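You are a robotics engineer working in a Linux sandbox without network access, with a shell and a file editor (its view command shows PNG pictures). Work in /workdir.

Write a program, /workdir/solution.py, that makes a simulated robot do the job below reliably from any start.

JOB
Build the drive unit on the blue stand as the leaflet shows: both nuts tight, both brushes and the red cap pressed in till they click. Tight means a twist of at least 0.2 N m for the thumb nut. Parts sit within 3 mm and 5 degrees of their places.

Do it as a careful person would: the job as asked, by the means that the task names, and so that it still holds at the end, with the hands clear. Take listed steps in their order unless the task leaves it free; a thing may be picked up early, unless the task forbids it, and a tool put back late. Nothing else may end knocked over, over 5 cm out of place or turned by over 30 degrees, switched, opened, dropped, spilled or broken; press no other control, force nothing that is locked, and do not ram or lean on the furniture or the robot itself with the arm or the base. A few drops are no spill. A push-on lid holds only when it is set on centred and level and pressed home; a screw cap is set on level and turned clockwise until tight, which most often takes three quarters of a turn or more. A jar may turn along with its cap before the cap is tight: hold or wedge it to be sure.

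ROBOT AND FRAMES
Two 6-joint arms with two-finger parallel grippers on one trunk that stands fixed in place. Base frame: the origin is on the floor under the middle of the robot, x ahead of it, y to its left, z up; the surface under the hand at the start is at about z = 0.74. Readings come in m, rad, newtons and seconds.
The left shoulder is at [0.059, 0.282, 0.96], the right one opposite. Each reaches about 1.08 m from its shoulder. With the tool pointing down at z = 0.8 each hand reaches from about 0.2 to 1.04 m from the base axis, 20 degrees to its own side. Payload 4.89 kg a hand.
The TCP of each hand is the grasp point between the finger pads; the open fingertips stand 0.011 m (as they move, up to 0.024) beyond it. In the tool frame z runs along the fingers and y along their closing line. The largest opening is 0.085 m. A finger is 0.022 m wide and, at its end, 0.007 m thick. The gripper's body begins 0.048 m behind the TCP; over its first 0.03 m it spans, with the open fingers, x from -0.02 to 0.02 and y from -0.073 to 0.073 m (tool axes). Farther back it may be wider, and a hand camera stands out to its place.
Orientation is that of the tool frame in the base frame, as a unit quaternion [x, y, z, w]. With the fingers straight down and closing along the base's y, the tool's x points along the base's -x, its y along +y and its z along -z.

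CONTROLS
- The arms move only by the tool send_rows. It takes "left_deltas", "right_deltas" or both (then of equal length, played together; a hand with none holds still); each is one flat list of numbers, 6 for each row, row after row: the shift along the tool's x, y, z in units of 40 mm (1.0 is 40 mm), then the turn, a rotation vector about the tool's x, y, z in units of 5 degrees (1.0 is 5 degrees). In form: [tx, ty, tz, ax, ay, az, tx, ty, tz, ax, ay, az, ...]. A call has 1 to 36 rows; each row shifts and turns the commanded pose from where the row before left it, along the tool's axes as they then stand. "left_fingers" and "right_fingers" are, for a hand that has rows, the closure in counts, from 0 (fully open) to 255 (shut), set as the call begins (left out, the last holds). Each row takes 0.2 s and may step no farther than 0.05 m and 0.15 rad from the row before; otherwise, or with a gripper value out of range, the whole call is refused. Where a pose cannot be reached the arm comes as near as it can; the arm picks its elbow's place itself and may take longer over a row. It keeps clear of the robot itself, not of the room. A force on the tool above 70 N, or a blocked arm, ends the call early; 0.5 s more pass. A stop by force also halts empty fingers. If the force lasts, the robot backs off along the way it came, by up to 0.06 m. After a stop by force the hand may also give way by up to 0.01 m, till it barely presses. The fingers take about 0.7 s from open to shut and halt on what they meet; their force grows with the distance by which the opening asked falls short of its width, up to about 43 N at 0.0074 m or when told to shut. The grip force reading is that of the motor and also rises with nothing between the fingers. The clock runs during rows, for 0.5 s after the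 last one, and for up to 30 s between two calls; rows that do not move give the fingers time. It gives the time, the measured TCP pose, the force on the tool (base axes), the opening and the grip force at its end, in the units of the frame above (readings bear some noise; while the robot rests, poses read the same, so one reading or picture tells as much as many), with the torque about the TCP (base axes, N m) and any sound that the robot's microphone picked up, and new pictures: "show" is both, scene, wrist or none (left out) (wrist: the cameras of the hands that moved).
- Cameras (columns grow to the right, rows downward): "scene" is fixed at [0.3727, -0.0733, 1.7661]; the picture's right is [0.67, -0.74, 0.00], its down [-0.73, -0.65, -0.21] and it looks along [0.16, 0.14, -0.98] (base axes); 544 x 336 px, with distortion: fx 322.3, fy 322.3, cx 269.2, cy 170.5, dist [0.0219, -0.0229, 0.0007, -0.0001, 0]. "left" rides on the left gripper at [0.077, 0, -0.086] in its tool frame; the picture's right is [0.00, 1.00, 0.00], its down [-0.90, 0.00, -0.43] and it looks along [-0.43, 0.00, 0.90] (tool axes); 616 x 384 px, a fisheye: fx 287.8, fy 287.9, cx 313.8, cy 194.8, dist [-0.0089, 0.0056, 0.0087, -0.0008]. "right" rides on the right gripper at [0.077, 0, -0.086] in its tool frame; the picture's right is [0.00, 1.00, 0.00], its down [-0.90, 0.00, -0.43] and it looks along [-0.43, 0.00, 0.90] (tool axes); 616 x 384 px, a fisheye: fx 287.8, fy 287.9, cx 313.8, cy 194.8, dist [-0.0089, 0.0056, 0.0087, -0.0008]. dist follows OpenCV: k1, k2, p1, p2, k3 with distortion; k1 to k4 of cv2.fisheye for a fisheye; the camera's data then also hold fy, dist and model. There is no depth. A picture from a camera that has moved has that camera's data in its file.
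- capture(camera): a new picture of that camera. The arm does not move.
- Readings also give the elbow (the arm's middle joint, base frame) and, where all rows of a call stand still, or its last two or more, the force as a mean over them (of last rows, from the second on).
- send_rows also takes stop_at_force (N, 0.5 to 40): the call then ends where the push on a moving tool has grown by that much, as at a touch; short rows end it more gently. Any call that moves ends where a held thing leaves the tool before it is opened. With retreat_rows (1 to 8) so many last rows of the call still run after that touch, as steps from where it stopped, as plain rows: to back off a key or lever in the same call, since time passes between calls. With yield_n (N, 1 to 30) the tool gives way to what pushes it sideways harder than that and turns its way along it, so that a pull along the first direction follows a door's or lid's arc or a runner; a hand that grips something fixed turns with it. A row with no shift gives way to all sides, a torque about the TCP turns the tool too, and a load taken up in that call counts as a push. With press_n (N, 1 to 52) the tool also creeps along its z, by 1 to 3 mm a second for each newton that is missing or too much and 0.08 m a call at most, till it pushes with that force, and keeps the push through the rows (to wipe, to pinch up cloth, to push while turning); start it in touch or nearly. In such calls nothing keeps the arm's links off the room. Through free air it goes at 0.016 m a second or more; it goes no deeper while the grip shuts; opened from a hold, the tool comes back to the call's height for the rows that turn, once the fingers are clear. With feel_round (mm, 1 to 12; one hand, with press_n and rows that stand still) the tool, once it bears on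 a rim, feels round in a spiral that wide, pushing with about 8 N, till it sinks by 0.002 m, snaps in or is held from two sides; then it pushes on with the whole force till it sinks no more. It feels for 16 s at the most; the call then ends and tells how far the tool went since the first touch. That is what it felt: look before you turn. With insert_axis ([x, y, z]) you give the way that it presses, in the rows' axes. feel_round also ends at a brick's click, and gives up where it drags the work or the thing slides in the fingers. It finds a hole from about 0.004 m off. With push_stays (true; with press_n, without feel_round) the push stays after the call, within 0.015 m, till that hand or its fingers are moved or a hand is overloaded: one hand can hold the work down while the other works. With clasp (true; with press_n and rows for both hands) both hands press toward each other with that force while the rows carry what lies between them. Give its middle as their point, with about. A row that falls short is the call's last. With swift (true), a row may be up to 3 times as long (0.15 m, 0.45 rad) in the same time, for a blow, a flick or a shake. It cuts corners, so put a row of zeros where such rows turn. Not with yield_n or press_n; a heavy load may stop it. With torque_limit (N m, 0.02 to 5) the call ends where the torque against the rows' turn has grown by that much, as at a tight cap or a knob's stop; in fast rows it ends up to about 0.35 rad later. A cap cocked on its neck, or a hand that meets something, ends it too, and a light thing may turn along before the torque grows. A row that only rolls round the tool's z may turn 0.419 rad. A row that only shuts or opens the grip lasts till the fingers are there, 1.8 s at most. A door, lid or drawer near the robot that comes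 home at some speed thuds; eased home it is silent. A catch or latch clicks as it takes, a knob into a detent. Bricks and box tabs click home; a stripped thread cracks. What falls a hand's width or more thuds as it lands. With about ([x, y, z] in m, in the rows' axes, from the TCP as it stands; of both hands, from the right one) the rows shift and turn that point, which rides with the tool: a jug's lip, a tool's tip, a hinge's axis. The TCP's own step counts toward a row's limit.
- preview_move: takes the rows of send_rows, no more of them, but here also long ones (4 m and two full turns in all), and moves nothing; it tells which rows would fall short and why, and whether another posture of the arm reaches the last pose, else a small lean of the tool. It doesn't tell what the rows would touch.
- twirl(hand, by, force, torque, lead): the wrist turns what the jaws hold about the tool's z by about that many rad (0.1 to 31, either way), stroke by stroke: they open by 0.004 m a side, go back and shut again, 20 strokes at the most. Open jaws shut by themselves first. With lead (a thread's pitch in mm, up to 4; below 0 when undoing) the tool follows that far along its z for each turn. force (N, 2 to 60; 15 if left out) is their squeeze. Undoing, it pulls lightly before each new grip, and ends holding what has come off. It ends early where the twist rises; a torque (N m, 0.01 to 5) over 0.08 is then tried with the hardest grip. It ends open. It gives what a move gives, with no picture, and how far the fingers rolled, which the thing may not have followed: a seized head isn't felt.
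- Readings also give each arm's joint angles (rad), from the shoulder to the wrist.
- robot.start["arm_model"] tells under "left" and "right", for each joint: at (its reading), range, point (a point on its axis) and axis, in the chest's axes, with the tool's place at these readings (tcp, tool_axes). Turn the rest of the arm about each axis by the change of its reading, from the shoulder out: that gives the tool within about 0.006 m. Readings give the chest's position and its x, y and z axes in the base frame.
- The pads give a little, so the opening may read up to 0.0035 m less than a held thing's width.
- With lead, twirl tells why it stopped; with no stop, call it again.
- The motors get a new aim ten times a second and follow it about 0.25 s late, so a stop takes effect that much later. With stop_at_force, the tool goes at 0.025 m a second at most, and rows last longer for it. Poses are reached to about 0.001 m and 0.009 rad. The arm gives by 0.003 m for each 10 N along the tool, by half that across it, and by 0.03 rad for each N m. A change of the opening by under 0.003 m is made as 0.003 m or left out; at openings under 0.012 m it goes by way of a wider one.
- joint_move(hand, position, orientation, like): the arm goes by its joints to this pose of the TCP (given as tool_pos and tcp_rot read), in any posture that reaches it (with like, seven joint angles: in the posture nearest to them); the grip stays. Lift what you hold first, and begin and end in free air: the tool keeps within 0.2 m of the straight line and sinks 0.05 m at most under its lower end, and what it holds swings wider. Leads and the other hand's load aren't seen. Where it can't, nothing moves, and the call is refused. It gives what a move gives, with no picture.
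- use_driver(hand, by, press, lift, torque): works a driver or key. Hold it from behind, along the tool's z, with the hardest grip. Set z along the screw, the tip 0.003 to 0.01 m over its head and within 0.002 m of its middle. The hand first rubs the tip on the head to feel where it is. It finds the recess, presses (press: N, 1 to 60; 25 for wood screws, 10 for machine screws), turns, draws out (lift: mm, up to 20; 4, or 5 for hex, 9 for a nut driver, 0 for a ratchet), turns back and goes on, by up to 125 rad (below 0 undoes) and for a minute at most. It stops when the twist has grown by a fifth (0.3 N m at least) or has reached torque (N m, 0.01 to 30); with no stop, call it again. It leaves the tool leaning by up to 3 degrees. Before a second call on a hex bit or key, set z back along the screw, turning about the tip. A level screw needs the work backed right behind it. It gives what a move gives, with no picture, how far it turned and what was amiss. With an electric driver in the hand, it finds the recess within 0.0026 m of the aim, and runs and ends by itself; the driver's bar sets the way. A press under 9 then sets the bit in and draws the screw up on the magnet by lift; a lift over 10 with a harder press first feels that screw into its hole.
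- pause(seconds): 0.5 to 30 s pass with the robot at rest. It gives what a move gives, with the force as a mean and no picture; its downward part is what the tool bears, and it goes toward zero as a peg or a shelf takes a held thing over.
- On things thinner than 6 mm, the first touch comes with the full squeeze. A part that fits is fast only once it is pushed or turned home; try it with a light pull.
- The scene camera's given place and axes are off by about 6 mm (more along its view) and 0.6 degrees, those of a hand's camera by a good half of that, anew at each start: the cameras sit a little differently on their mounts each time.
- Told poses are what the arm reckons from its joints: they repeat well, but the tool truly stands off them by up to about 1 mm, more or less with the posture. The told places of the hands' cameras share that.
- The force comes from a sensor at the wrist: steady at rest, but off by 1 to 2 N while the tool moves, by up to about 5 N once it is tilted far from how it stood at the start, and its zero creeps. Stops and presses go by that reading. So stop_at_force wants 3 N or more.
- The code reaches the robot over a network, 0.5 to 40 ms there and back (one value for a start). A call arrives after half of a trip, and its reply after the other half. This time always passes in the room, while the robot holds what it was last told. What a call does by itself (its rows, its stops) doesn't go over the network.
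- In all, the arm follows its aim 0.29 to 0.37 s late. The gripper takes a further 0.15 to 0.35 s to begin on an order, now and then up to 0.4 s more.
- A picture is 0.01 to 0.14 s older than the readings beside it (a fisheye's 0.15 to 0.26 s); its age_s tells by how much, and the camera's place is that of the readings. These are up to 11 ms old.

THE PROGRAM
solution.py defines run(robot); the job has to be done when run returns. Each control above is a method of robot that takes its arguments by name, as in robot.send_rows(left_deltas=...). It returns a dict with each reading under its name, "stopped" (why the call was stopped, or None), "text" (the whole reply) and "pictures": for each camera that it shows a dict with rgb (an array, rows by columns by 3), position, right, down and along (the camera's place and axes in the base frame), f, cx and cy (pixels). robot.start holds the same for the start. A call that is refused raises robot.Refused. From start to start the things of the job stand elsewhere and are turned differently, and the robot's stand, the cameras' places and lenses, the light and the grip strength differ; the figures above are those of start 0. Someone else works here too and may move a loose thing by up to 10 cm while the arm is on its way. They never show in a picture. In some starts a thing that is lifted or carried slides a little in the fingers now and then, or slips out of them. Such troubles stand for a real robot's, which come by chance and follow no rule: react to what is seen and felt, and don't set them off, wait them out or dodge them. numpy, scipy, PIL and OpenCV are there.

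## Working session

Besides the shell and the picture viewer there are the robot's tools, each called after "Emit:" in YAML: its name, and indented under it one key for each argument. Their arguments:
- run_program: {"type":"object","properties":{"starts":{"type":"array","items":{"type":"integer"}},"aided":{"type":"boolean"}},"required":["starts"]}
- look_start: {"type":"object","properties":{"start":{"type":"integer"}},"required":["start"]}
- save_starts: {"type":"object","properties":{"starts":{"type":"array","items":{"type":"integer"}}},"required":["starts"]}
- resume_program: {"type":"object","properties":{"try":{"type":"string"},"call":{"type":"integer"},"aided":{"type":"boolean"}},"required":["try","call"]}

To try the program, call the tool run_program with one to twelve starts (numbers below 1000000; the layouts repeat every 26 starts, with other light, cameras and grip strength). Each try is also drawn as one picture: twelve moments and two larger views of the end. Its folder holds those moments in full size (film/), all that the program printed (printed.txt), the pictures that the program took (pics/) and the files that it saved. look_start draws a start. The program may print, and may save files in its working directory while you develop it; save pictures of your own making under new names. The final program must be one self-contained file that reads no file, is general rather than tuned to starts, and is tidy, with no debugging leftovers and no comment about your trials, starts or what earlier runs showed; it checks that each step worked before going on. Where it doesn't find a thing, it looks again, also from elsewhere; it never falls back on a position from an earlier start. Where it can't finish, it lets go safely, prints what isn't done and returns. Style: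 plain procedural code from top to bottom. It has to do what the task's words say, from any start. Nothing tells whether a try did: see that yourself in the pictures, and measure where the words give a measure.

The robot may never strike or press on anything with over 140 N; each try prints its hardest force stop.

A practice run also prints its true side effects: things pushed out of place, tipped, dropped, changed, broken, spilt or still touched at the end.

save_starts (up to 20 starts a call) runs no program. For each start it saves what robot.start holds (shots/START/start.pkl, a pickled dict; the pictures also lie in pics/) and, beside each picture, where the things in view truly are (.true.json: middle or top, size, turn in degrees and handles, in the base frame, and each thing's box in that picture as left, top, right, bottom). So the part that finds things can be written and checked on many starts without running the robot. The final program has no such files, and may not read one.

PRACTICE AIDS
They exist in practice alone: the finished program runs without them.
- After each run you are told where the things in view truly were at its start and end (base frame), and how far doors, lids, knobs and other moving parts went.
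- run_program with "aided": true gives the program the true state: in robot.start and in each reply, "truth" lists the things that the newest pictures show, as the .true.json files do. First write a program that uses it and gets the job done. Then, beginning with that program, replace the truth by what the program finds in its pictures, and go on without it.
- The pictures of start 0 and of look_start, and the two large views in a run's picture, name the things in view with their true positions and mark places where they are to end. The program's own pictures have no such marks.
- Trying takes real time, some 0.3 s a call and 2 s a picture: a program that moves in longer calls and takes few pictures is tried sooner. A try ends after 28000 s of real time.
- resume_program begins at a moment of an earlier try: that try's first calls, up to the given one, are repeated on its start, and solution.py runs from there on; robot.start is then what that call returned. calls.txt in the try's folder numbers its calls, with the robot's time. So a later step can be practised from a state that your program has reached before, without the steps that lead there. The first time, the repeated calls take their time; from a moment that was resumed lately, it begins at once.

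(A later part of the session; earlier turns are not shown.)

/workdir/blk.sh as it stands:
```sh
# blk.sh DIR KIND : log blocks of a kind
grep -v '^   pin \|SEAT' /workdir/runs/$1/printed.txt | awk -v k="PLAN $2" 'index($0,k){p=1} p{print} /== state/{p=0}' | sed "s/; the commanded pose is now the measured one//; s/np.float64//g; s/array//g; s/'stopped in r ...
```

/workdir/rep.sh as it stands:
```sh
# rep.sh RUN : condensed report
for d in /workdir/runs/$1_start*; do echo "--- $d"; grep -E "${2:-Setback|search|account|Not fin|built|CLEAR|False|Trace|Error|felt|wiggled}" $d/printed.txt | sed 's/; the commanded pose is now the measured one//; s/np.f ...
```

Emit:
run_program:
  starts: [109,110,111,112]

```text
start 109: the program ran to its end; ended at 1268 s after 628 calls; force stops 0; side effects: none; picture: runs/033_start109/film.png
truly, at the start (base frame, m): end shield middle [0.627, 0.14, 0.803], turned 94.0 degrees; field stack middle [0.615, 0.311, 0.763], turned 147.0 degrees; motor armature middle [0.705, -0.178, 0.76], turned 136.0 degrees; brush bracket middle [0.668, -0.123, 0.767], turned -61.0 degrees; ball bearing middle [0.554, -0.143, 0.759], turned -102.0 degrees; short sleeve middle [0.441, 0.066, 0.753], turned -94.0 degrees; long sleeve middle [0.67, -0.08, 0.757], turned -34.0 degrees; thick washer middle [0.435, 0.294, 0.758], turned -90.0 degrees; ball bearing middle [0.543, -0.196, 0.759], turned -102.0 degrees; short sleeve middle [0.48, 0.359, 0.753], turned -6.0 degrees; long sleeve middle [0.624, 0.222, 0.757], turned 144.0 degrees; thick washer middle [0.436, 0.24, 0.758], turned -90.0 degrees; shaft collar middle [0.717, -0.008, 0.747], turned -62.0 degrees; cooling fan middle [0.37, -0.091, 0.746], turned 166.0 degrees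; belt pulley middle [0.404, 0.006, 0.749], turned -72.0 degrees; thumb nut middle [0.576, -0.066, 0.75], turned 156.0 degrees
truly, at the end (base frame, m): end shield middle [0.565, 0.0, 0.843], turned 90.0 degrees; field stack middle [0.565, 0.0, 0.83], turned 90.0 degrees; motor armature middle [0.565, 0.0, 0.85], turned 103.0 degrees; brush bracket middle [0.565, 0.0, 0.878], turned -90.0 degrees; ball bearing middle [0.565, 0.0, 0.892], turned -101.0 degrees; short sleeve middle [0.604, 0.0, 0.801], turned -91.0 degrees; long sleeve middle [0.526, 0.0, 0.862], turned -164.0 degrees; thick washer middle [0.604, 0.0, 0.889], turned -90.0 degrees; ball bearing middle [0.565, 0.0, 0.792], turned -170.0 degrees; short sleeve middle [0.526, 0.0, 0.801], turned -6.0 degrees; long sleeve middle [0.604, 0.001, 0.862], turned 145.0 degrees; thick washer middle [0.527, 0.0, 0.889], turned -90.0 degrees; shaft collar middle [0.565, 0.0, 0.904], turned -69.0 degrees; cooling fan middle [0.565, 0.001, 0.918], turned 152.0 degrees; belt pulley middle [0.565, 0.001, 0.933], turned -71.0 degrees; thumb nut middle [0.604, 0.0, 0.898], turned 8.0 degrees
ar [(array([720.,  60., 747.]), np.float64(0.88), 0)]
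   PLAN collar left 0 17.80 [1.21 0.   2.71] True
   closely [0.04 0.25 0.  ] 0.84 0.76 #81
   grasp  F[0.6 0.  0.7] Tz0.02 o18.0 
   inhand [-0.    0.06 -0.31] [ 0.01 -0.57  0.03] -11 0.67 0.66 #82
   pin rod's end [ 0.14 -0.6 ] 0.73 #83
   pin shaft's end [-0.44  0.42] 0.71 #84
   before [ 0.02 -0.88 58.31]
   advanced [ 0.06 -0.03  0.71] 0.00 F[0.1 0.2 1.1] Tz0.01 o18.0 ['stopped in row 16  FORCE']
   pin rod's end [ 0.76 -0.56] 0.72 #85
   pin rod's end [-0.38  0.51] 0.73 #86
   pin shaft's end [-0.32  0.63] 0.59 #87
== state 559: collar  2595s cpu153 clock1143
   PLAN fan right 0 56 [1.18 0.02 1.19] True
   closely [ 0.03  0.22 -0.  ] 0.87 0.81 #88
   grasp  F[0.6 0.5 1.2] Tz-0.03 o55.8 
   inhand [0.06 0.06 0.41] [-0.04 -1.09  0.19] -10 0.78 0.75 #89
   pin rod's end [-0.3   0.51] 0.72 #90
   before [-0.27  1.49 43.2 ]
   advanced [0.73 0.39 0.4 ] 0.00 F[0.2 0.2 1.8] Tz-0.02 o55.8 ['stopped in row 13  FORCE']
   pin rod's end [0.01 0.89] 0.74 #91
   pin rod's end [-0.49  0.49] 0.76 #92
   pin shaft's end [-0.5  0.7] 0.83 #93
== state 578: fan  2662s cpu155 clock1178
   PLAN pulley left 0 40 [1.29 0.   1.29] True
   closely [-0.23  0.41 -0.  ] 0.73 0.70 #94
   grasp  F[0.3 0.2 0.9] Tz0.01 o39.4 
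   inhand [-0.    0.11 -0.34] [ 0.02 -0.63  0.17] -12 0.59 0.59 #95
   pin rod's end [ 0.4  -0.96] 0.73 #96
   before [ 0.03  1.16 31.25]
   advanced [0.13 0.61 1.15] 0.00 F[ 0.  -0.3  0.6] Tz0.01 o39.4 ['stopped in row 12  FORCE']
   pin rod's end [ 0.61 -0.66] 0.75 #97
   pin shaft's end [-0.34  0.61] 0.57 #98
== state 598: pulley  2731s cpu159 clock1216
   PLAN cap right 0 17 [1.18 0.   2.69] True
   closely [-0.28  0.2   0.  ] 0.92 0.86 #99
   grasp  F[0.1 0.7 0.9] Tz-0.01 o16.7 
   inhand [-0.13  0.03 -0.  ] [ 0.  0. -0.] -1 0.87 0.87 #100
   pin rod's end [-0.45  0.43] 0.74 #101
   before [-0.88  0.34 12.  ]
   advanced [-0.38  0.74  1.1 ] 0.00 F[0.3 0.3 1.6] Tz-0.03 o16.7 ['stopped in row 9 ( FORCE']
   pin rod's end [-0.73 -0.14] 0.70 #102
== state 617: cap  2797s cpu161 clock1249
   press -0.33 [-0.13  0.76  1.06] F[1.1 0.7 3.7] Tz-0.03 o0.0 
   press -1.83 [0.17 0.96 0.96] F[0.7 0.4 6. ] Tz-0.03 o0.0 
   press -3.33 [0.07 0.76 0.86] F[0.2 0.9 7.9] Tz-0.03 o0.0 
   press -4.83 [ 0.57  0.96 -0.04] F[-0.2  0.  10. ] Tz0.00 o0.0 ['heard: snap']
   press -6.33 [ 0.47  0.66 -0.14] F[-0.3  0.5 11.4] Tz-0.01 o0.0 
   press -7.83 [ 0.57  0.56 -0.14] F[-0.2 -0.3 16.2] Tz-0.03 o0.0 
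The drive unit is built.

start 110: the program ran to its end; ended at 1262 s after 637 calls; force stops 0; side effects: none; picture: runs/033_start110/film.png
truly, at the start (base frame, m): end shield middle [0.777, 0.239, 0.803], turned -113.0 degrees; field stack middle [0.806, 0.344, 0.763], turned -70.0 degrees; motor armature middle [0.764, -0.09, 0.76], turned 96.0 degrees; brush bracket middle [0.474, -0.117, 0.757], turned -2.0 degrees; ball bearing middle [0.632, -0.024, 0.759], turned -90.0 degrees; short sleeve middle [0.511, 0.282, 0.753], turned -6.0 degrees; long sleeve middle [0.584, 0.18, 0.746], turned 150.0 degrees; thick washer middle [0.595, 0.384, 0.758], turned -97.0 degrees; ball bearing middle [0.632, -0.078, 0.759], turned -90.0 degrees; short sleeve middle [0.579, 0.039, 0.753], turned -95.0 degrees; long sleeve middle [0.764, 0.098, 0.757], turned 13.0 degrees; thick washer middle [0.589, 0.331, 0.758], turned -97.0 degrees; shaft collar middle [0.67, -0.188, 0.749], turned -89.0 degrees; cooling fan middle [0.464, -0.081, 0.746], turned 30.0 degrees; belt pulley middle [0.516, 0.069, 0.749], turned 20.0 degrees; thumb nut middle [0.486, 0.333, 0.747], turned -180.0 degrees
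truly, at the end (base frame, m): end shield middle [0.665, 0.1, 0.843], turned -90.0 degrees; field stack middle [0.665, 0.1, 0.83], turned -90.0 degrees; motor armature middle [0.665, 0.1, 0.85], turned -78.0 degrees; brush bracket middle [0.665, 0.1, 0.878], turned 90.0 degrees; ball bearing middle [0.665, 0.1, 0.792], turned -92.0 degrees; short sleeve middle [0.626, 0.1, 0.801], turned -6.0 degrees; long sleeve middle [0.704, 0.1, 0.862], turned -131.0 degrees; thick washer middle [0.704, 0.1, 0.889], turned -98.0 degrees; ball bearing middle [0.665, 0.1, 0.892], turned -90.0 degrees; short sleeve middle [0.704, 0.1, 0.801], turned -94.0 degrees; long sleeve middle [0.626, 0.1, 0.862], turned 14.0 degrees; thick washer middle [0.626, 0.099, 0.889], turned -100.0 degrees; shaft collar middle [0.665, 0.1, 0.904], turned -124.0 degrees; cooling fan middle [0.665, 0.1, 0.918], turned 30.0 degrees; belt pulley middle [0.665, 0.1, 0.933], turned 16.0 degrees; thumb nut middle [0.626, 0.1, 0.898], turned 169.0 degrees
 1.35 -0.9  -4.81] 0.86 0.79 #89
   PLAN collar right -75 17.80 [2.17 0.51 6.85] True
   closely [-0.26  0.33  0.  ] 0.82 0.77 #90
   grasp  F[ 0.2 -0.8  0.5] Tz-0.03 o17.6 
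   inhand [-0.38  0.13 -0.1 ] [-0.06 -0.09  0.05] -12 0.74 0.70 #91
   before [-0.11  0.61 59.06]
   advanced [-0.2   0.65  2.48] 1.54 F[-0.7 -0.7  3.2] Tz-0.19 o17.6 
   stuck? 0.57 3.10 0.68 0.22 #92
== state 565: collar  2606s cpu198 clock1131
   PLAN fan right 0 56 [1.18 0.01 1.19] True
   closely [-0.01  0.59  0.  ] 0.81 0.77 #93
   grasp  F[-0.2 -0.2 -0.9] Tz0.01 o55.7 
   inhand [0.05 0.31 3.25] [ 0.07 -1.61 -0.36] -4 0.67 0.55 #94
   inhand [0.03 0.36 3.29] [ 0.06 -1.71 -0.47] -4 0.71 0.57 #95
   pin rod's end [-0.4   0.32] 0.73 #96
   inhand [-0.04  0.04 -0.  ] [-0.   -0.    0.01] -1 0.76 0.76 #97
   pin rod's end [-0.26 -0.13] 0.70 #98
   before [-0.21  1.34 43.43]
   advanced [0.29 0.94 0.93] 0.00 F[-0.3 -0.1  1. ] Tz0.02 o55.7 ['stopped in row 13  FORCE']
   pin rod's end [-0.61  0.3 ] 0.74 #99
   pin shaft's end [-0.3   0.71] 0.80 #100
== state 588: fan  2687s cpu202 clock1170
   PLAN pulley left 0 40 [1.29 0.   1.29] True
   closely [ 0.01  1.02 -0.  ] 0.74 0.74 #101
   grasp  F[-1.  -0.5  1.5] Tz-0.01 o40.0 
   inhand [-0.01  0.37  0.  ] [ 0. -0.  0.] -1 0.63 0.63 #102
   pin rod's end [-0.47  0.42] 0.71 #103
   before [-0.53  1.06 31.2 ]
   advanced [0.27 1.26 0.6 ] 0.00 F[-0.7 -0.5  1.8] Tz0.00 o39.5 ['stopped in row 12  FORCE']
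   pin rod's end [-0.5   0.43] 0.70 #104
   pin shaft's end [-0.03  0.9 ] 0.56 #105
== state 607: pulley  2761s cpu205 clock1208
   PLAN cap right 0 17 [1.18 0.02 2.7 ] True
   closely [0.08 0.53 0.  ] 0.91 0.83 #106
   grasp  F[-0.4 -0.2  0.2] Tz-0.02 o16.8 
   inhand [ 0.02  0.44 -0.59] [ 0.22 -0.93 -0.06] -11 0.85 0.78 #107
   pin rod's end [-0.35  0.37] 0.72 #108
   pin shaft's end [-0.03  0.92] 0.53 #109
   before [ 0.06  0.78 12.9 ]
   advanced [-0.04  0.68  1.8 ] 0.00 F[-0.2  0.   1.1] Tz-0.01 o16.8 ['stopped in row 8 ( FORCE']
   pin rod's end [-0.66  0.24] 0.69 #110
== state 626: cap  2836s cpu208 clock1243
   press -0.14 [ 0.24 -0.18  1.26] F[-0.6 -0.4  4.8] Tz-0.03 o0.0 
   press -1.64 [ 0.34 -0.08  1.16] F[-0.6 -0.4  6.6] Tz-0.04 o0.0 
   press -3.14 [0.54 0.02 1.06] F[-0.3 -0.6  8.4] Tz-0.03 o0.0 
   press -4.64 [ 0.14  0.42 -0.04] F[-0.1 -1.7  9.7] Tz-0.04 o0.0 ['heard: snap']
   press -6.14 [ 0.24 -0.08 -0.04] F[ 0.1 -0.9 11. ] Tz-0.02 o0.0 
   press -7.64 [0.84 0.22 0.26] F[-0.8 -1.  14.8] Tz-0.02 o0.0 
The drive unit is built.

start 111: the program ran to its end; ended at 1369 s after 688 calls; force stops 0; side effects: none; picture: runs/033_start111/film.png
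truly, at the start (base frame, m): end shield middle [0.794, 0.256, 0.803], turned -148.0 degrees; field stack middle [0.771, 0.388, 0.763], turned 124.0 degrees; motor armature middle [0.566, 0.08, 0.76], turned -116.0 degrees; brush bracket middle [0.597, 0.23, 0.756], turned -11.0 degrees; ball bearing middle [0.631, 0.025, 0.759], turned -91.0 degrees; short sleeve middle [0.707, 0.118, 0.759], turned -96.0 degrees; long sleeve middle [0.742, 0.131, 0.757], turned -101.0 degrees; thick washer middle [0.557, 0.431, 0.758], turned -90.0 degrees; ball bearing middle [0.632, -0.028, 0.759], turned -90.0 degrees; short sleeve middle [0.483, 0.245, 0.753], turned -169.0 degrees; long sleeve middle [0.792, 0.101, 0.757], turned -114.0 degrees; thick washer middle [0.557, 0.377, 0.758], turned -90.0 degrees; shaft collar middle [0.473, -0.085, 0.747], turned -35.0 degrees; cooling fan middle [0.508, 0.157, 0.746], turned -147.0 degrees; belt pulley middle [0.497, -0.025, 0.749], turned -46.0 degrees; thumb nut middle [0.466, 0.211, 0.747], turned -143.0 degrees
truly, at the end (base frame, m): end shield middle [0.665, 0.15, 0.843], turned -91.0 degrees; field stack middle [0.665, 0.15, 0.83], turned 89.0 degrees; motor armature middle [0.665, 0.15, 0.85], turned -124.0 degrees; brush bracket middle [0.665, 0.15, 0.878], turned 89.0 degrees; ball bearing middle [0.665, 0.15, 0.792], turned 170.0 degrees; short sleeve middle [0.627, 0.151, 0.801], turned -112.0 degrees; long sleeve middle [0.704, 0.15, 0.862], turned -102.0 degrees; thick washer middle [0.704, 0.149, 0.889], turned -91.0 degrees; ball bearing middle [0.665, 0.15, 0.892], turned -91.0 degrees; short sleeve middle [0.704, 0.15, 0.801], turned -170.0 degrees; long sleeve middle [0.626, 0.151, 0.862], turned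 -114.0 degrees; thick washer middle [0.627, 0.15, 0.889], turned -91.0 degrees; shaft collar middle [0.665, 0.15, 0.904], turned -36.0 degrees; cooling fan middle [0.666, 0.15, 0.918], turned -151.0 degrees; belt pulley middle [0.666, 0.15, 0.933], turned -46.0 degrees; thumb nut middle [0.626, 0.15, 0.898], turned -147.0 degrees
 [-0.3   0.31  0.  ] 0.86 0.72 #82
   grasp  F[-1.7  0.8  0. ] Tz0.02 o17.5 
   inhand [-0.   0.1 -0.3] [ 0.02 -0.69 -0.03] -11 0.48 0.47 #83
   pin rod's end [-0.02  0.81] 0.71 #84
   pin shaft's end [-0.18  0.71] 0.73 #85
   before [ 0.15  0.69 57.6 ]
   advanced [-0.65  0.39  1.  ] 0.00 F[-1.8  0.7  0.7] Tz0.02 o17.5 ['stopped in row 18  FORCE']
   pin rod's end [ 0.05 -0.22] 0.82 #86
   pin rod's end [-0.23  0.63] 0.75 #87
   pin shaft's end [-0.32  0.34] 0.73 #88
== state 620: collar  3037s cpu237 clock1234
   PLAN fan left 0 56 [1.18 0.01 1.19] True
   closely [-0.43 -0.13 -0.  ] 0.84 0.82 #89
   grasp  F[-0.6  0.4  1. ] Tz0.04 o55.6 
   inhand [-0.01  0.27 -0.11] [ 0.07 -0.97  0.24] -12 0.76 0.75 #90
   pin rod's end [-0.31 -0.  ] 0.74 #91
   before [-0.66  0.62 43.71]
   advanced [-0.16 -0.18  0.41] 0.00 F[-0.2  0.2  0.9] Tz0.02 o55.6 ['stopped in row 13  FORCE']
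   pin rod's end [-0.22  0.58] 0.74 #92
   pin shaft's end [-0.15  0.  ] 0.81 #93
== state 639: fan  3095s cpu238 clock1270
   PLAN pulley right 0 40 [1.29 0.   1.29] True
   closely [ 0.04  0.2  -0.  ] 0.71 0.65 #94
   grasp  F[-1.5  0.5 -0.4] Tz0.01 o39.9 
   inhand [0.03 0.23 0.  ] [-0. -0.  0.] -1 0.58 0.58 #95
   pin rod's end [-0.28 -0.25] 0.75 #96
   before [ 0.08 -0.08 31.4 ]
   advanced [-0.02  0.27  0.4 ] 0.00 F[-1.6  0.7  0.2] Tz0.02 o39.9 ['stopped in row 13  FORCE']
   pin rod's end [-0.66  0.66] 0.72 #97
   pin shaft's end [-0.63  0.21] 0.68 #98
== state 658: pulley  3152s cpu242 clock1305
   PLAN cap left -15 17 [1.88 2.18 6.06] True
   closely [ 0.39 -0.23  0.  ] 0.84 0.81 #99
   grasp  F[0.  0.9 0.9] Tz0.06 o16.8 
   inhand [-0.11  0.23  0.02] [ 0.06 -1.88  0.23] -12 0.81 0.81 #100
   pin rod's end [ 0.89 -0.22] 0.81 #101
   pin rod's end [ 0.51 -0.17] 0.71 #102
   pin shaft's end [ 0.65 -0.19] 0.80 #103
   before [ 0.8  -0.15 12.54]
   advanced [ 0.9  -0.55  1.24] 0.00 F[-0.4  1.1  1.5] Tz0.04 o16.8 ['stopped in row 9 ( FORCE']
   pin rod's end [ 0.58 -0.33] 0.72 #104
   pin rod's end [ 0.05 -0.22] 0.82 #105
== state 677: cap  3223s cpu251 clock1349
   press -0.83 [-0.05  0.41  0.57] F[-0.8 -0.1  4.6] Tz0.05 o0.0 
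   press -2.33 [0.15 0.41 0.47] F[-0.6 -0.5  6.6] Tz0.04 o0.0 
   press -3.83 [0.05 0.11 0.37] F[-1.   0.2  9.2] Tz0.03 o0.0 
   press -5.33 [ 0.55  0.01 -0.53] F[-1.3  0.5 10.9] Tz0.02 o0.0 ['heard: snap']
   press -6.83 [ 0.05 -0.29 -0.53] F[-1.1  0.5 13. ] Tz0.02 o0.0 
   press -8.33 [ 0.15 -0.19 -0.63] F[-1.   0.3 16.8] Tz0.00 o0.0 
The drive unit is built.

start 112: the program ran to its end; ended at 1388 s after 720 calls; force stops 0; side effects: none; picture: runs/033_start112/film.png
truly, at the start (base frame, m): end shield middle [0.598, 0.17, 0.803], turned -123.0 degrees; field stack middle [0.779, 0.38, 0.763], turned 45.0 degrees; motor armature middle [0.772, 0.049, 0.76], turned 122.0 degrees; brush bracket middle [0.776, 0.228, 0.756], turned 10.0 degrees; ball bearing middle [0.71, 0.023, 0.764], turned -149.0 degrees; short sleeve middle [0.54, 0.061, 0.753], turned 100.0 degrees; long sleeve middle [0.858, 0.183, 0.757], turned 131.0 degrees; thick washer middle [0.609, 0.428, 0.758], turned -90.0 degrees; ball bearing middle [0.699, -0.019, 0.759], turned -93.0 degrees; short sleeve middle [0.517, 0.224, 0.753], turned 178.0 degrees; long sleeve middle [0.517, 0.397, 0.757], turned 72.0 degrees; thick washer middle [0.609, 0.374, 0.758], turned -90.0 degrees; shaft collar middle [0.508, -0.084, 0.747], turned 20.0 degrees; cooling fan middle [0.848, 0.107, 0.746], turned -57.0 degrees; belt pulley middle [0.557, -0.094, 0.749], turned -91.0 degrees; thumb nut middle [0.702, 0.508, 0.747], turned 141.0 degrees
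truly, at the end (base frame, m): end shield middle [0.715, 0.15, 0.843], turned 90.0 degrees; field stack middle [0.715, 0.15, 0.83], turned 90.0 degrees; motor armature middle [0.715, 0.15, 0.85], turned -155.0 degrees; brush bracket middle [0.715, 0.15, 0.878], turned 90.0 degrees; ball bearing middle [0.715, 0.15, 0.892], turned -93.0 degrees; short sleeve middle [0.755, 0.151, 0.801], turned 100.0 degrees; long sleeve middle [0.676, 0.15, 0.862], turned 131.0 degrees; thick washer middle [0.754, 0.15, 0.889], turned -90.0 degrees; ball bearing middle [0.715, 0.15, 0.792], turned 127.0 degrees; short sleeve middle [0.676, 0.15, 0.801], turned 141.0 degrees; long sleeve middle [0.754, 0.15, 0.862], turned 72.0 degrees; thick washer middle [0.676, 0.149, 0.889], turned -90.0 degrees; shaft collar middle [0.715, 0.15, 0.904], turned 20.0 degrees; cooling fan middle [0.715, 0.15, 0.918], turned -60.0 degrees; belt pulley middle [0.715, 0.15, 0.933], turned -91.0 degrees; thumb nut middle [0.676, 0.15, 0.898], turned 110.0 degrees
99
   before [-0.15  0.4  43.64]
   advanced [ 0.25 -0.2   0.84] 0.00 F[-1.   0.3  0.8] Tz0.02 o55.6 ['stopped in row 13  FORCE']
   pin rod's end [-0.3   0.12] 0.73 #100
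   pin shaft's end [-0.23  0.7 ] 0.79 #101
== state 617: fan  2720s cpu175 clock1207
   PLAN pulley left 0 40 [1.29 0.   1.59] True
   closely [-0.27  0.96 -0.  ] 0.73 0.69 #102
   grasp  F[-0.9  0.1  0.8] Tz0.02 o40.0 
   inhand [-0.05  0.27 -0.  ] [-0. -0. -0.] -1 0.56 0.56 #103
   pin rod's end [-0.31 -0.4 ] 0.73 #104
   before [-0.2   1.39 30.5 ]
   advanced [-0.6   0.59  0.6 ] 0.00 F[-1.   0.3  0.8] Tz0.03 o40.0 ['stopped in row 12  FORCE']
   pin rod's end [-0.64  0.64] 0.71 #105
   pin shaft's end [-0.37  0.85] 0.63 #106
== state 635: pulley  2785s cpu178 clock1237
   PLAN cap left 0 17 [1.18 0.02 3.01] True
   closely [-0.43  1.44  0.  ] 0.88 0.85 #107
   grasp  F[-1.1  0.   0.2] Tz0.03 o16.8 
Setback: the left arm was stopped: stopped in row 7 (left hand): the held thing left the tool; the commanded pose is now the measured one
   account [610.51 -27.68 866.75] False False 0
   search cap [(array([552., -97., 751.]), np.float64(0.89), 2)]
== state 661: cap  2869s cpu182 clock1282
   PLAN cap left 0 17 [1.18 0.09 3.07] True
   closely [-0.46  1.03 -0.04] 0.84 0.79 #108
   grasp  F[-1.2 -0.3  0.6] Tz0.04 o16.8 
Setback: the left arm was stopped: stopped in row 11 (left hand): the held thing left the tool; the commanded pose is now the measured one
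   account [671.53  86.56 957.66] False False 0
   search cap [(array([652., 102., 748.]), np.float64(0.81), 90)]
== state 687: cap  2941s cpu186 clock1327
   PLAN cap left 75 17 [1.88 0.51 6.52] True
   closely [-0.17  0.38  0.  ] 0.80 0.72 #109
   PLAN cap left 75 17 [1.88 1.01 7.02] True
   closely [-0.14  0.35 -0.  ] 0.85 0.83 #110
   grasp  F[-0.7  0.   0. ] Tz0.03 o16.8 
   inhand [-0.49  0.42  0.12] [ 0.07  0.35 -0.04] -12 0.84 0.78 #111
   before [-0.56  0.77 11.77]
   advanced [-0.53  0.54  0.68] 0.00 F[-2.9  1.7  0. ] Tz0.46 o16.8 ['stopped in row 8 ( FORCE']
== state 709: cap  3024s cpu192 clock1367
   press -0.53 [ 0.73 -0.58  0.86] F[-1.   0.1  3.8] Tz0.03 o0.0 
   press -2.03 [ 0.93 -0.68  0.76] F[-1.1  0.   6.2] Tz0.02 o0.0 
   press -3.53 [ 1.23 -0.38  0.46] F[-1.5  0.3  8. ] Tz0.02 o0.0 
   press -5.03 [ 1.03 -0.28 -0.34] F[-1.4 -0.2  9.6] Tz0.02 o0.0 ['heard: snap']
   press -6.53 [ 0.73 -0.68 -0.34] F[-1.1 -0.1 11.6] Tz0.02 o0.0 
   press -8.03 [ 1.03 -0.18 -0.44] F[-1.7 -0.1 15.9] Tz0.03 o0.0 
The drive unit is built.
```

```bash
cd /workdir; sh rep.sh 033 'OUT OF|AIM TURNED|Setback|built|Not fin|snap|pressturn|torque|felt|account|search|neighbour' 200
```

```text
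--- /workdir/runs/033_start109
   stroke 23 -44.68 F[1.4 2.5 0. ] Tz-0.13 o24.8 ['stopped in row 5 (right hand): the torque grew by the amount asked']
   stroke 24 24.36 F[0.1 2.9 0.2] Tz-0.16 o24.5 ['stopped in row 4 (right hand): the torque grew by the amount asked']
   stroke 25 18.51 F[ 1.1  1.6 -0.1] Tz-0.17 o24.5 ['stopped in row 4 (right hand): the torque grew by the amount asked']
   stroke 23 -47.18 F[ 0.8 -0.6  0.1] Tz0.01 o24.8 ['stopped in row 5 (left hand): the torque grew by the amount asked']
   stroke 24 8.33 F[ 0.1 -2.7  0.2] Tz-0.11 o24.5 ['stopped in row 4 (left hand): the torque grew by the amount asked']
   stroke 25 5.80 F[ 0.  -2.3  0.4] Tz-0.11 o24.8 ['stopped in row 4 (left hand): the torque grew by the amount asked']
   press -3.80 [10.9 12.7] 0.56 [ 0.11 -0.47] F[ 0.5 11.   1.5] Tz-0.15 o0.0 ['heard: snap']
   press -5.00 [13.5 14.3] -0.34 [0.21 0.23] F[ 0.3 13.6  1.3] Tz-0.15 o0.0 ['heard: snap']
   search collar [(([720.,  60., 747.]), (0.88), 0)]
   press -4.83 [ 0.57  0.96 -0.04] F[-0.2  0.  10. ] Tz0.00 o0.0 ['heard: snap']
The drive unit is built.
--- /workdir/runs/033_start110
   search field [(([823., 405., 763.]), (0.63), 0)]
   stroke 24 35.60 F[-1.4  2.1  1. ] Tz-0.34 o24.9 ['stopped in row 4 (left hand): the torque grew by the amount asked']
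   stroke 25 38.61 F[-1.2  2.8  0.9] Tz-0.32 o24.9 ['stopped in row 4 (left hand): the torque grew by the amount asked']
   stroke 26 26.79 F[-0.6  2.6  0.9] Tz-0.18 o24.4 ['stopped in row 4 (left hand): the torque grew by the amount asked']
   stroke 23 -39.31 F[-1.1 -0.7  0.8] Tz-0.14 o24.9 ['stopped in row 5 (left hand): the torque grew by the amount asked']
   stroke 24 22.91 F[ 0.7 -2.7  0.9] Tz-0.26 o24.9 ['stopped in row 4 (left hand): the torque grew by the amount asked']
   stroke 25 27.13 F[-0.2 -3.6  0.9] Tz-0.22 o24.9 ['stopped in row 4 (left hand): the torque grew by the amount asked']
   press -5.00 [15.3 14.4] -0.33 [ 0.22 -0.07] F[-0.9 14.9  1.4] Tz-0.14 o0.0 ['heard: snap, snap']
   press -4.64 [ 0.14  0.42 -0.04] F[-0.1 -1.7  9.7] Tz-0.04 o0.0 ['heard: snap']
The drive unit is built.
--- /workdir/runs/033_start111
Setback: the fingers missed the nut
   search nut [(([675., 615., 748.]), (0.88), 0)]
   stroke 24 -19.27 F[0.5 1.3 0.1] Tz-0.08 o24.8 ['stopped in row 5 (left hand): the torque grew by the amount asked']
   stroke 26 -22.89 F[2.1 1.9 0.2] Tz-0.11 o24.5 ['stopped in row 5 (left hand): the torque grew by the amount asked']
   stroke 27 -20.21 F[0.4 2.5 0.8] Tz-0.13 o24.5 ['stopped in row 5 (left hand): the torque grew by the amount asked']
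   stroke 28 23.61 F[0.1 1.8 0.2] Tz-0.13 o24.5 ['stopped in row 4 (left hand): the torque grew by the amount asked']
   felt [ 0.24  0.03 -0.59] F[-0.3  2.2  1.7] Tz-0.21 o24.8 ['the left tool went since the first touch: [-0.0004, 0.0002, -0.0084]', 'stopped in row 3 (left hand): it sank and bears again, or is held 
   stroke 25 -14.54 F[ 0.2 -0.5 -0.1] Tz-0.07 o24.8 ['stopped in row 5 (left hand): the torque grew by the amount asked']
   stroke 28 -16.74 F[-0.4 -0.7  0.5] Tz-0.08 o24.5 ['stopped in row 5 (left hand): the torque grew by the amount asked']
   stroke 29 -21.04 F[-2.1 -2.5  0. ] Tz-0.06 o24.8 ['stopped in row 5 (left hand): the torque grew by the amount asked']
   pressturn 37.97 [ 1.35 -0.33 -5.15] F[-0.3  0.3  5.2] Tz-0.02 o12.9 ['stopped in row 8 (left hand): the torque grew by the amount asked']
   pressturn 30.18 [ 0.55 -1.43 -5.05] F[1.5 0.7 3.5] Tz0.05 o12.9 ['stopped in row 8 (left hand): the torque grew by the amount asked']
   press -5.00 [14.9 14. ] -0.95 [1.52 0.33] F[-1.  18.3  4. ] Tz-0.05 o0.0 ['heard: snap, snap']
   press -5.33 [ 0.55  0.01 -0.53] F[-1.3  0.5 10.9] Tz0.02 o0.0 ['heard: snap']
The drive unit is built.
--- /workdir/runs/033_start112
Setback: the left arm was stopped: stopped in row 10 (left hand): the held thing left the tool
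   account [676.29 150.73 946.56] True False 0.10
   search short sleeve [(([607., 190., 746.]), (0.86), 90)]
Setback: the fingers missed the nut
   stroke 24 27.45 F[-0.5  2.4  0.5] Tz-0.18 o24.8 ['stopped in row 4 (left hand): the torque grew by the amount asked']
   stroke 25 27.67 F[0.2 2.7 0. ] Tz-0.13 o24.8 ['stopped in row 4 (left hand): the torque grew by the amount asked']
   stroke 26 27.45 F[-0.6  2.8  0.5] Tz-0.15 o24.8 ['stopped in row 4 (left hand): the torque grew by the amount asked']
   search nut [(([775., 466., 747.]), (0.88), 0)]
   stroke 24 34.35 F[ 0.7 -2.7  0.5] Tz-0.11 o24.4 ['stopped in row 4 (left hand): the torque grew by the amount asked']
   stroke 25 7.37 F[-0.5 -2.8 -0.1] Tz-0.18 o24.8 ['stopped in row 4 (left hand): the torque grew by the amount asked']
   stroke 26 32.43 F[ 0.2 -2.   0.3] Tz-0.14 o24.4 ['stopped in row 4 (left hand): the torque grew by the amount asked']
   press -5.00 [14.1 11. ] -0.06 [0.42 1.32] F[-2.5 14.1  2.1] Tz0.08 o0.0 ['heard: snap, snap']
Setback: the left arm was stopped: stopped in row 7 (left hand): the held thing left the tool
   account [610.51 -27.68 866.75] False False 0
   search cap [(([552., -97., 751.]), (0.89), 2)]
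Setback: the left arm was stopped: stopped in row 11 (left hand): the held thing left the tool
   account [671.53  86.56 957.66] False False 0
   search cap [(([652., 102., 748.]), (0.81), 90)]
   press -5.03 [ 1.03 -0.28 -0.34] F[-1.4 -0.2  9.6] Tz0.02 o0.0 ['heard: snap']
The drive unit is built.
```

View /workdir/runs/033_start112/film.png

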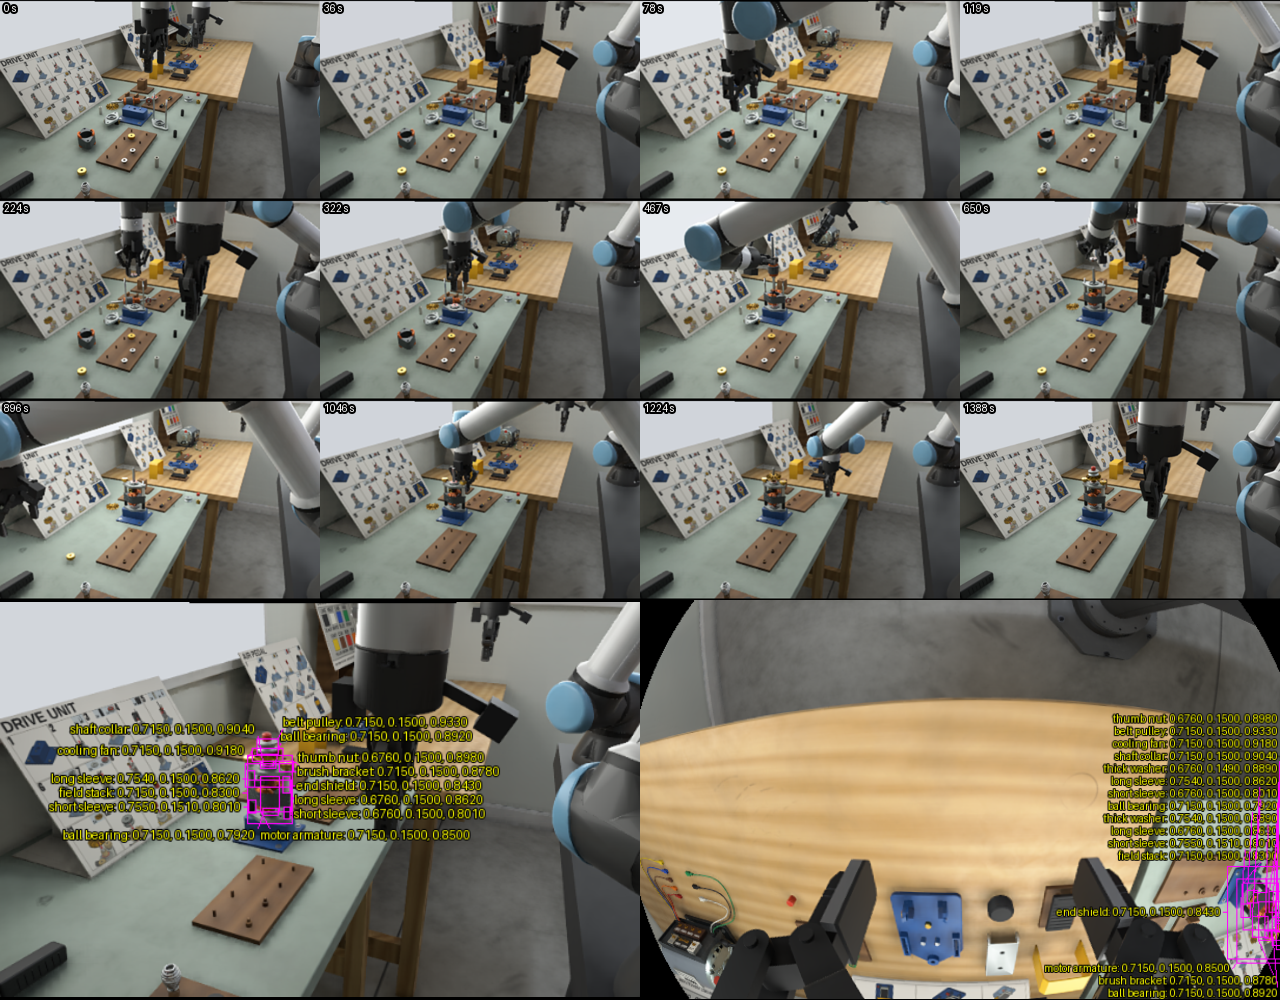

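```bash
cd /workdir && sh blk.sh 033_start111 nut 170 | grep -v "pin " | head -40; echo; sh blk.sh 033_start112 nut 170 | grep -v "pin " | head -30; echo; sh blk.sh 033_start112 "short sleeve" 170 | grep -v "pin " | head -30
```

```text
 PLAN nut left 0 25 [1. 0. 1.] True
 closely [0.03 0.22 0. ] 0.82 0.79 #63
 grasp F[0. 0.1 0.4] Tz0.03 o0.0 
Setback: the fingers missed the nut
== state 338: nut 1326s cpu196 clock671
 PLAN nut left -135 25 [2.4 1.55 5.65] False
 closely [-0.45 -0.1 -0. ] 0.84 0.75 #64
 grasp F[ 1.8 0.4 -0.8] Tz0.04 o24.8 
 inhand [-0.45 0.22 -0.43] [-0.28 -3.14 -0.26] -11 0.76 0.65 #65
 down [ 0.25 -0.08 0.47] F[0.2 3. 1.5] Tz-0.05 o24.8 [F]
 PLAN nut left 60 25 [1.5 1.18 4.79] True
 closely [9.26 3.06 0. ] 0.76 0.69 #66
 PLAN nut left 0 25 [1. 0. 1.] True
 closely [-3.79 7.25 -0. ] 0.05 0.01 #67
 search nut [(([675., 615., 748.]), (0.88), 0)]
 PLAN nut left 0 25 [1. 0. 1.] True
 closely [0.08 0.3 0. ] 0.87 0.83 #68
 grasp F[-0.5 0. 0.1] Tz0.02 o24.8 
 inhand [-0.01 0.23 -0.38] [ 0.03 -0.79 -0.04] -11 0.74 0.72 #69
 before [ 0.83 -0.18 11.88]
 advanced [ 0.23 -0.02 0.28] 0.00 F[-0.1 -0.2 0.8] Tz0.04 o24.8 [F]
== state 388: nut 1518s cpu222 clock773
 PLAN nut left -60 25 [1.5 1.11 4.69] True
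 closely [ 0.77 0.45 -0. ] 0.78 0.71 #75
 grasp F[-0.8 -1.6 -0.7] Tz-0.02 o24.8 
 inhand [-0.5 0.06 -0.36] [ 0.09 -2.24 -0.03] -11 0.58 0.54 #76
 before [ 1.19 0.99 12.29]
 advanced [1.05 0.31 9. ] 0.00 F[0. 3.2 0.7] Tz-0.26 o24.8 [F]
 inhand [-0.19 0.12 0.25] [0. 2.9 0.01] -9 0.70 0.64 #77
 advanced [1.36 1.16 9.18] 0.00 F[-0.4 1.7 1.9] Tz-0.19 o24.8 [F]
 felt [ 0.24 0.03 -0.59] F[-0.3 2.2 1.7] Tz-0.21 o24.8 [' [-0.0004, 0.0002, -0.0084]', 'stopped in row 3 (left hand): it sank and bears again, or is held from two sides']
== state 470: nut 2118s cpu228 clock935

 PLAN nut left 0 25 [1. 0. 1.] True
 closely [-0.14 0.99 0. ] 0.86 0.81 #66
 grasp F[-0.4 0.7 0.2] Tz0.02 o0.0 
Setback: the fingers missed the nut
== state 362: nut 1377s cpu154 clock742
 PLAN nut left 0 25 [1. 0. 1.] True
 closely [-0.4 0.36 -0. ] 0.84 0.76 #67
 grasp F[-0.4 -0.1 0.1] Tz0.05 o24.4 
 inhand [ 0. 0.37 -0.38] [ 0.11 -0.92 0.06] -11 0.56 0.55 #68
 before [-0.11 0.7 11.58]
 advanced [0.1 0.69 0.28] 0.00 F[-1.2 1.1 0.4] Tz0.01 o24.4 [F]
== state 380: nut 1432s cpu156 clock769
 PLAN nut left 0 25 [1. 0. 1.] True
 closely [ 0. 0. -0.] 0.04 0.00 #74
 search nut [(([775., 466., 747.]), (0.88), 0)]
 PLAN nut left 0 25 [1. 0. 1.] True
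 closely [-0.03 0.28 -0. ] 0.86 0.80 #75
 grasp F[0. 0.4 0.2] Tz0.02 o24.8 
 inhand [-0.02 0.19 -0. ] [ 0. -0. 0.] -1 0.64 0.64 #76
 before [ 0.74 -0.18 12.1 ]
 advanced [ 0.64 -0.28 8.4 ] 0.00 F[-0.5 -0.5 -0.1] Tz0.03 o24.8 [F]
 inhand [-0.03 0.24 -0. ] [ 0.08 -2.05 0.2 ] -1 0.82 0.82 #79
 advanced [0.5 0.25 0.01] 0.00 F[-0.5 0.3 0.4] Tz0.03 o24.8 [F]
== state 469: nut 1979s cpu162 clock929

 PLAN short sleeve left 30 12.70 [1.49 1.02 5.07] True
 closely [-0.18 0.59 0. ] 0.79 0.41 #9
 grasp F[-0.2 1.7 -0.2] Tz0.16 o12.7 
 inhand [-0.01 0.04 -0.04] [ 0.08 0.42 -0.02] -12 0.60 0.58 #10
 before [ -0.91 0.05 120.1 ]
 advanced [-0.61 -0.05 -0.1 ] 0.00 F[-0.5 2.3 0.8] Tz0.20 o12.7 [F]
== state 136: short sleeve 523s cpu64 clock282
 PLAN short sleeve left -30 12.70 [1.49 1.02 5.07] True
 closely [-0.01 0.37 0. ] 0.89 0.80 #14
 grasp F[ 0.4 -1.9 0. ] Tz0.16 o12.7 
Setback: the left arm was stopped: stopped in row 10 (left hand): the held thing left the tool
 account [676.29 150.73 946.56] True False 0.10
 search short sleeve [(([607., 190., 746.]), (0.86), 90)]
== state 165: short sleeve 593s cpu70 clock327
 PLAN short sleeve left 75 12.70 [2.48 0.56 7.16] True
 closely [0.16 0.17 0. ] 0.79 0.65 #15
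 grasp F[-0.3 -0.4 0. ] Tz0.04 o12.7 
 inhand [-2.72 0.07 0.47] [-0.02 -3.26 0.04] -4 0.61 0.58 #16
 inhand [-0.8 0.19 0.29] [-0.05 1.64 0.03] -11 0.78 0.62 #17
 before [ 0.85 0.73 119.93]
 advanced [ 0.94 0.21 -0.06] 0.00 F[-2.2 1.8 0.1] Tz0.41 o12.7 [F]
== state 186: short sleeve 665s cpu74 clock368
```

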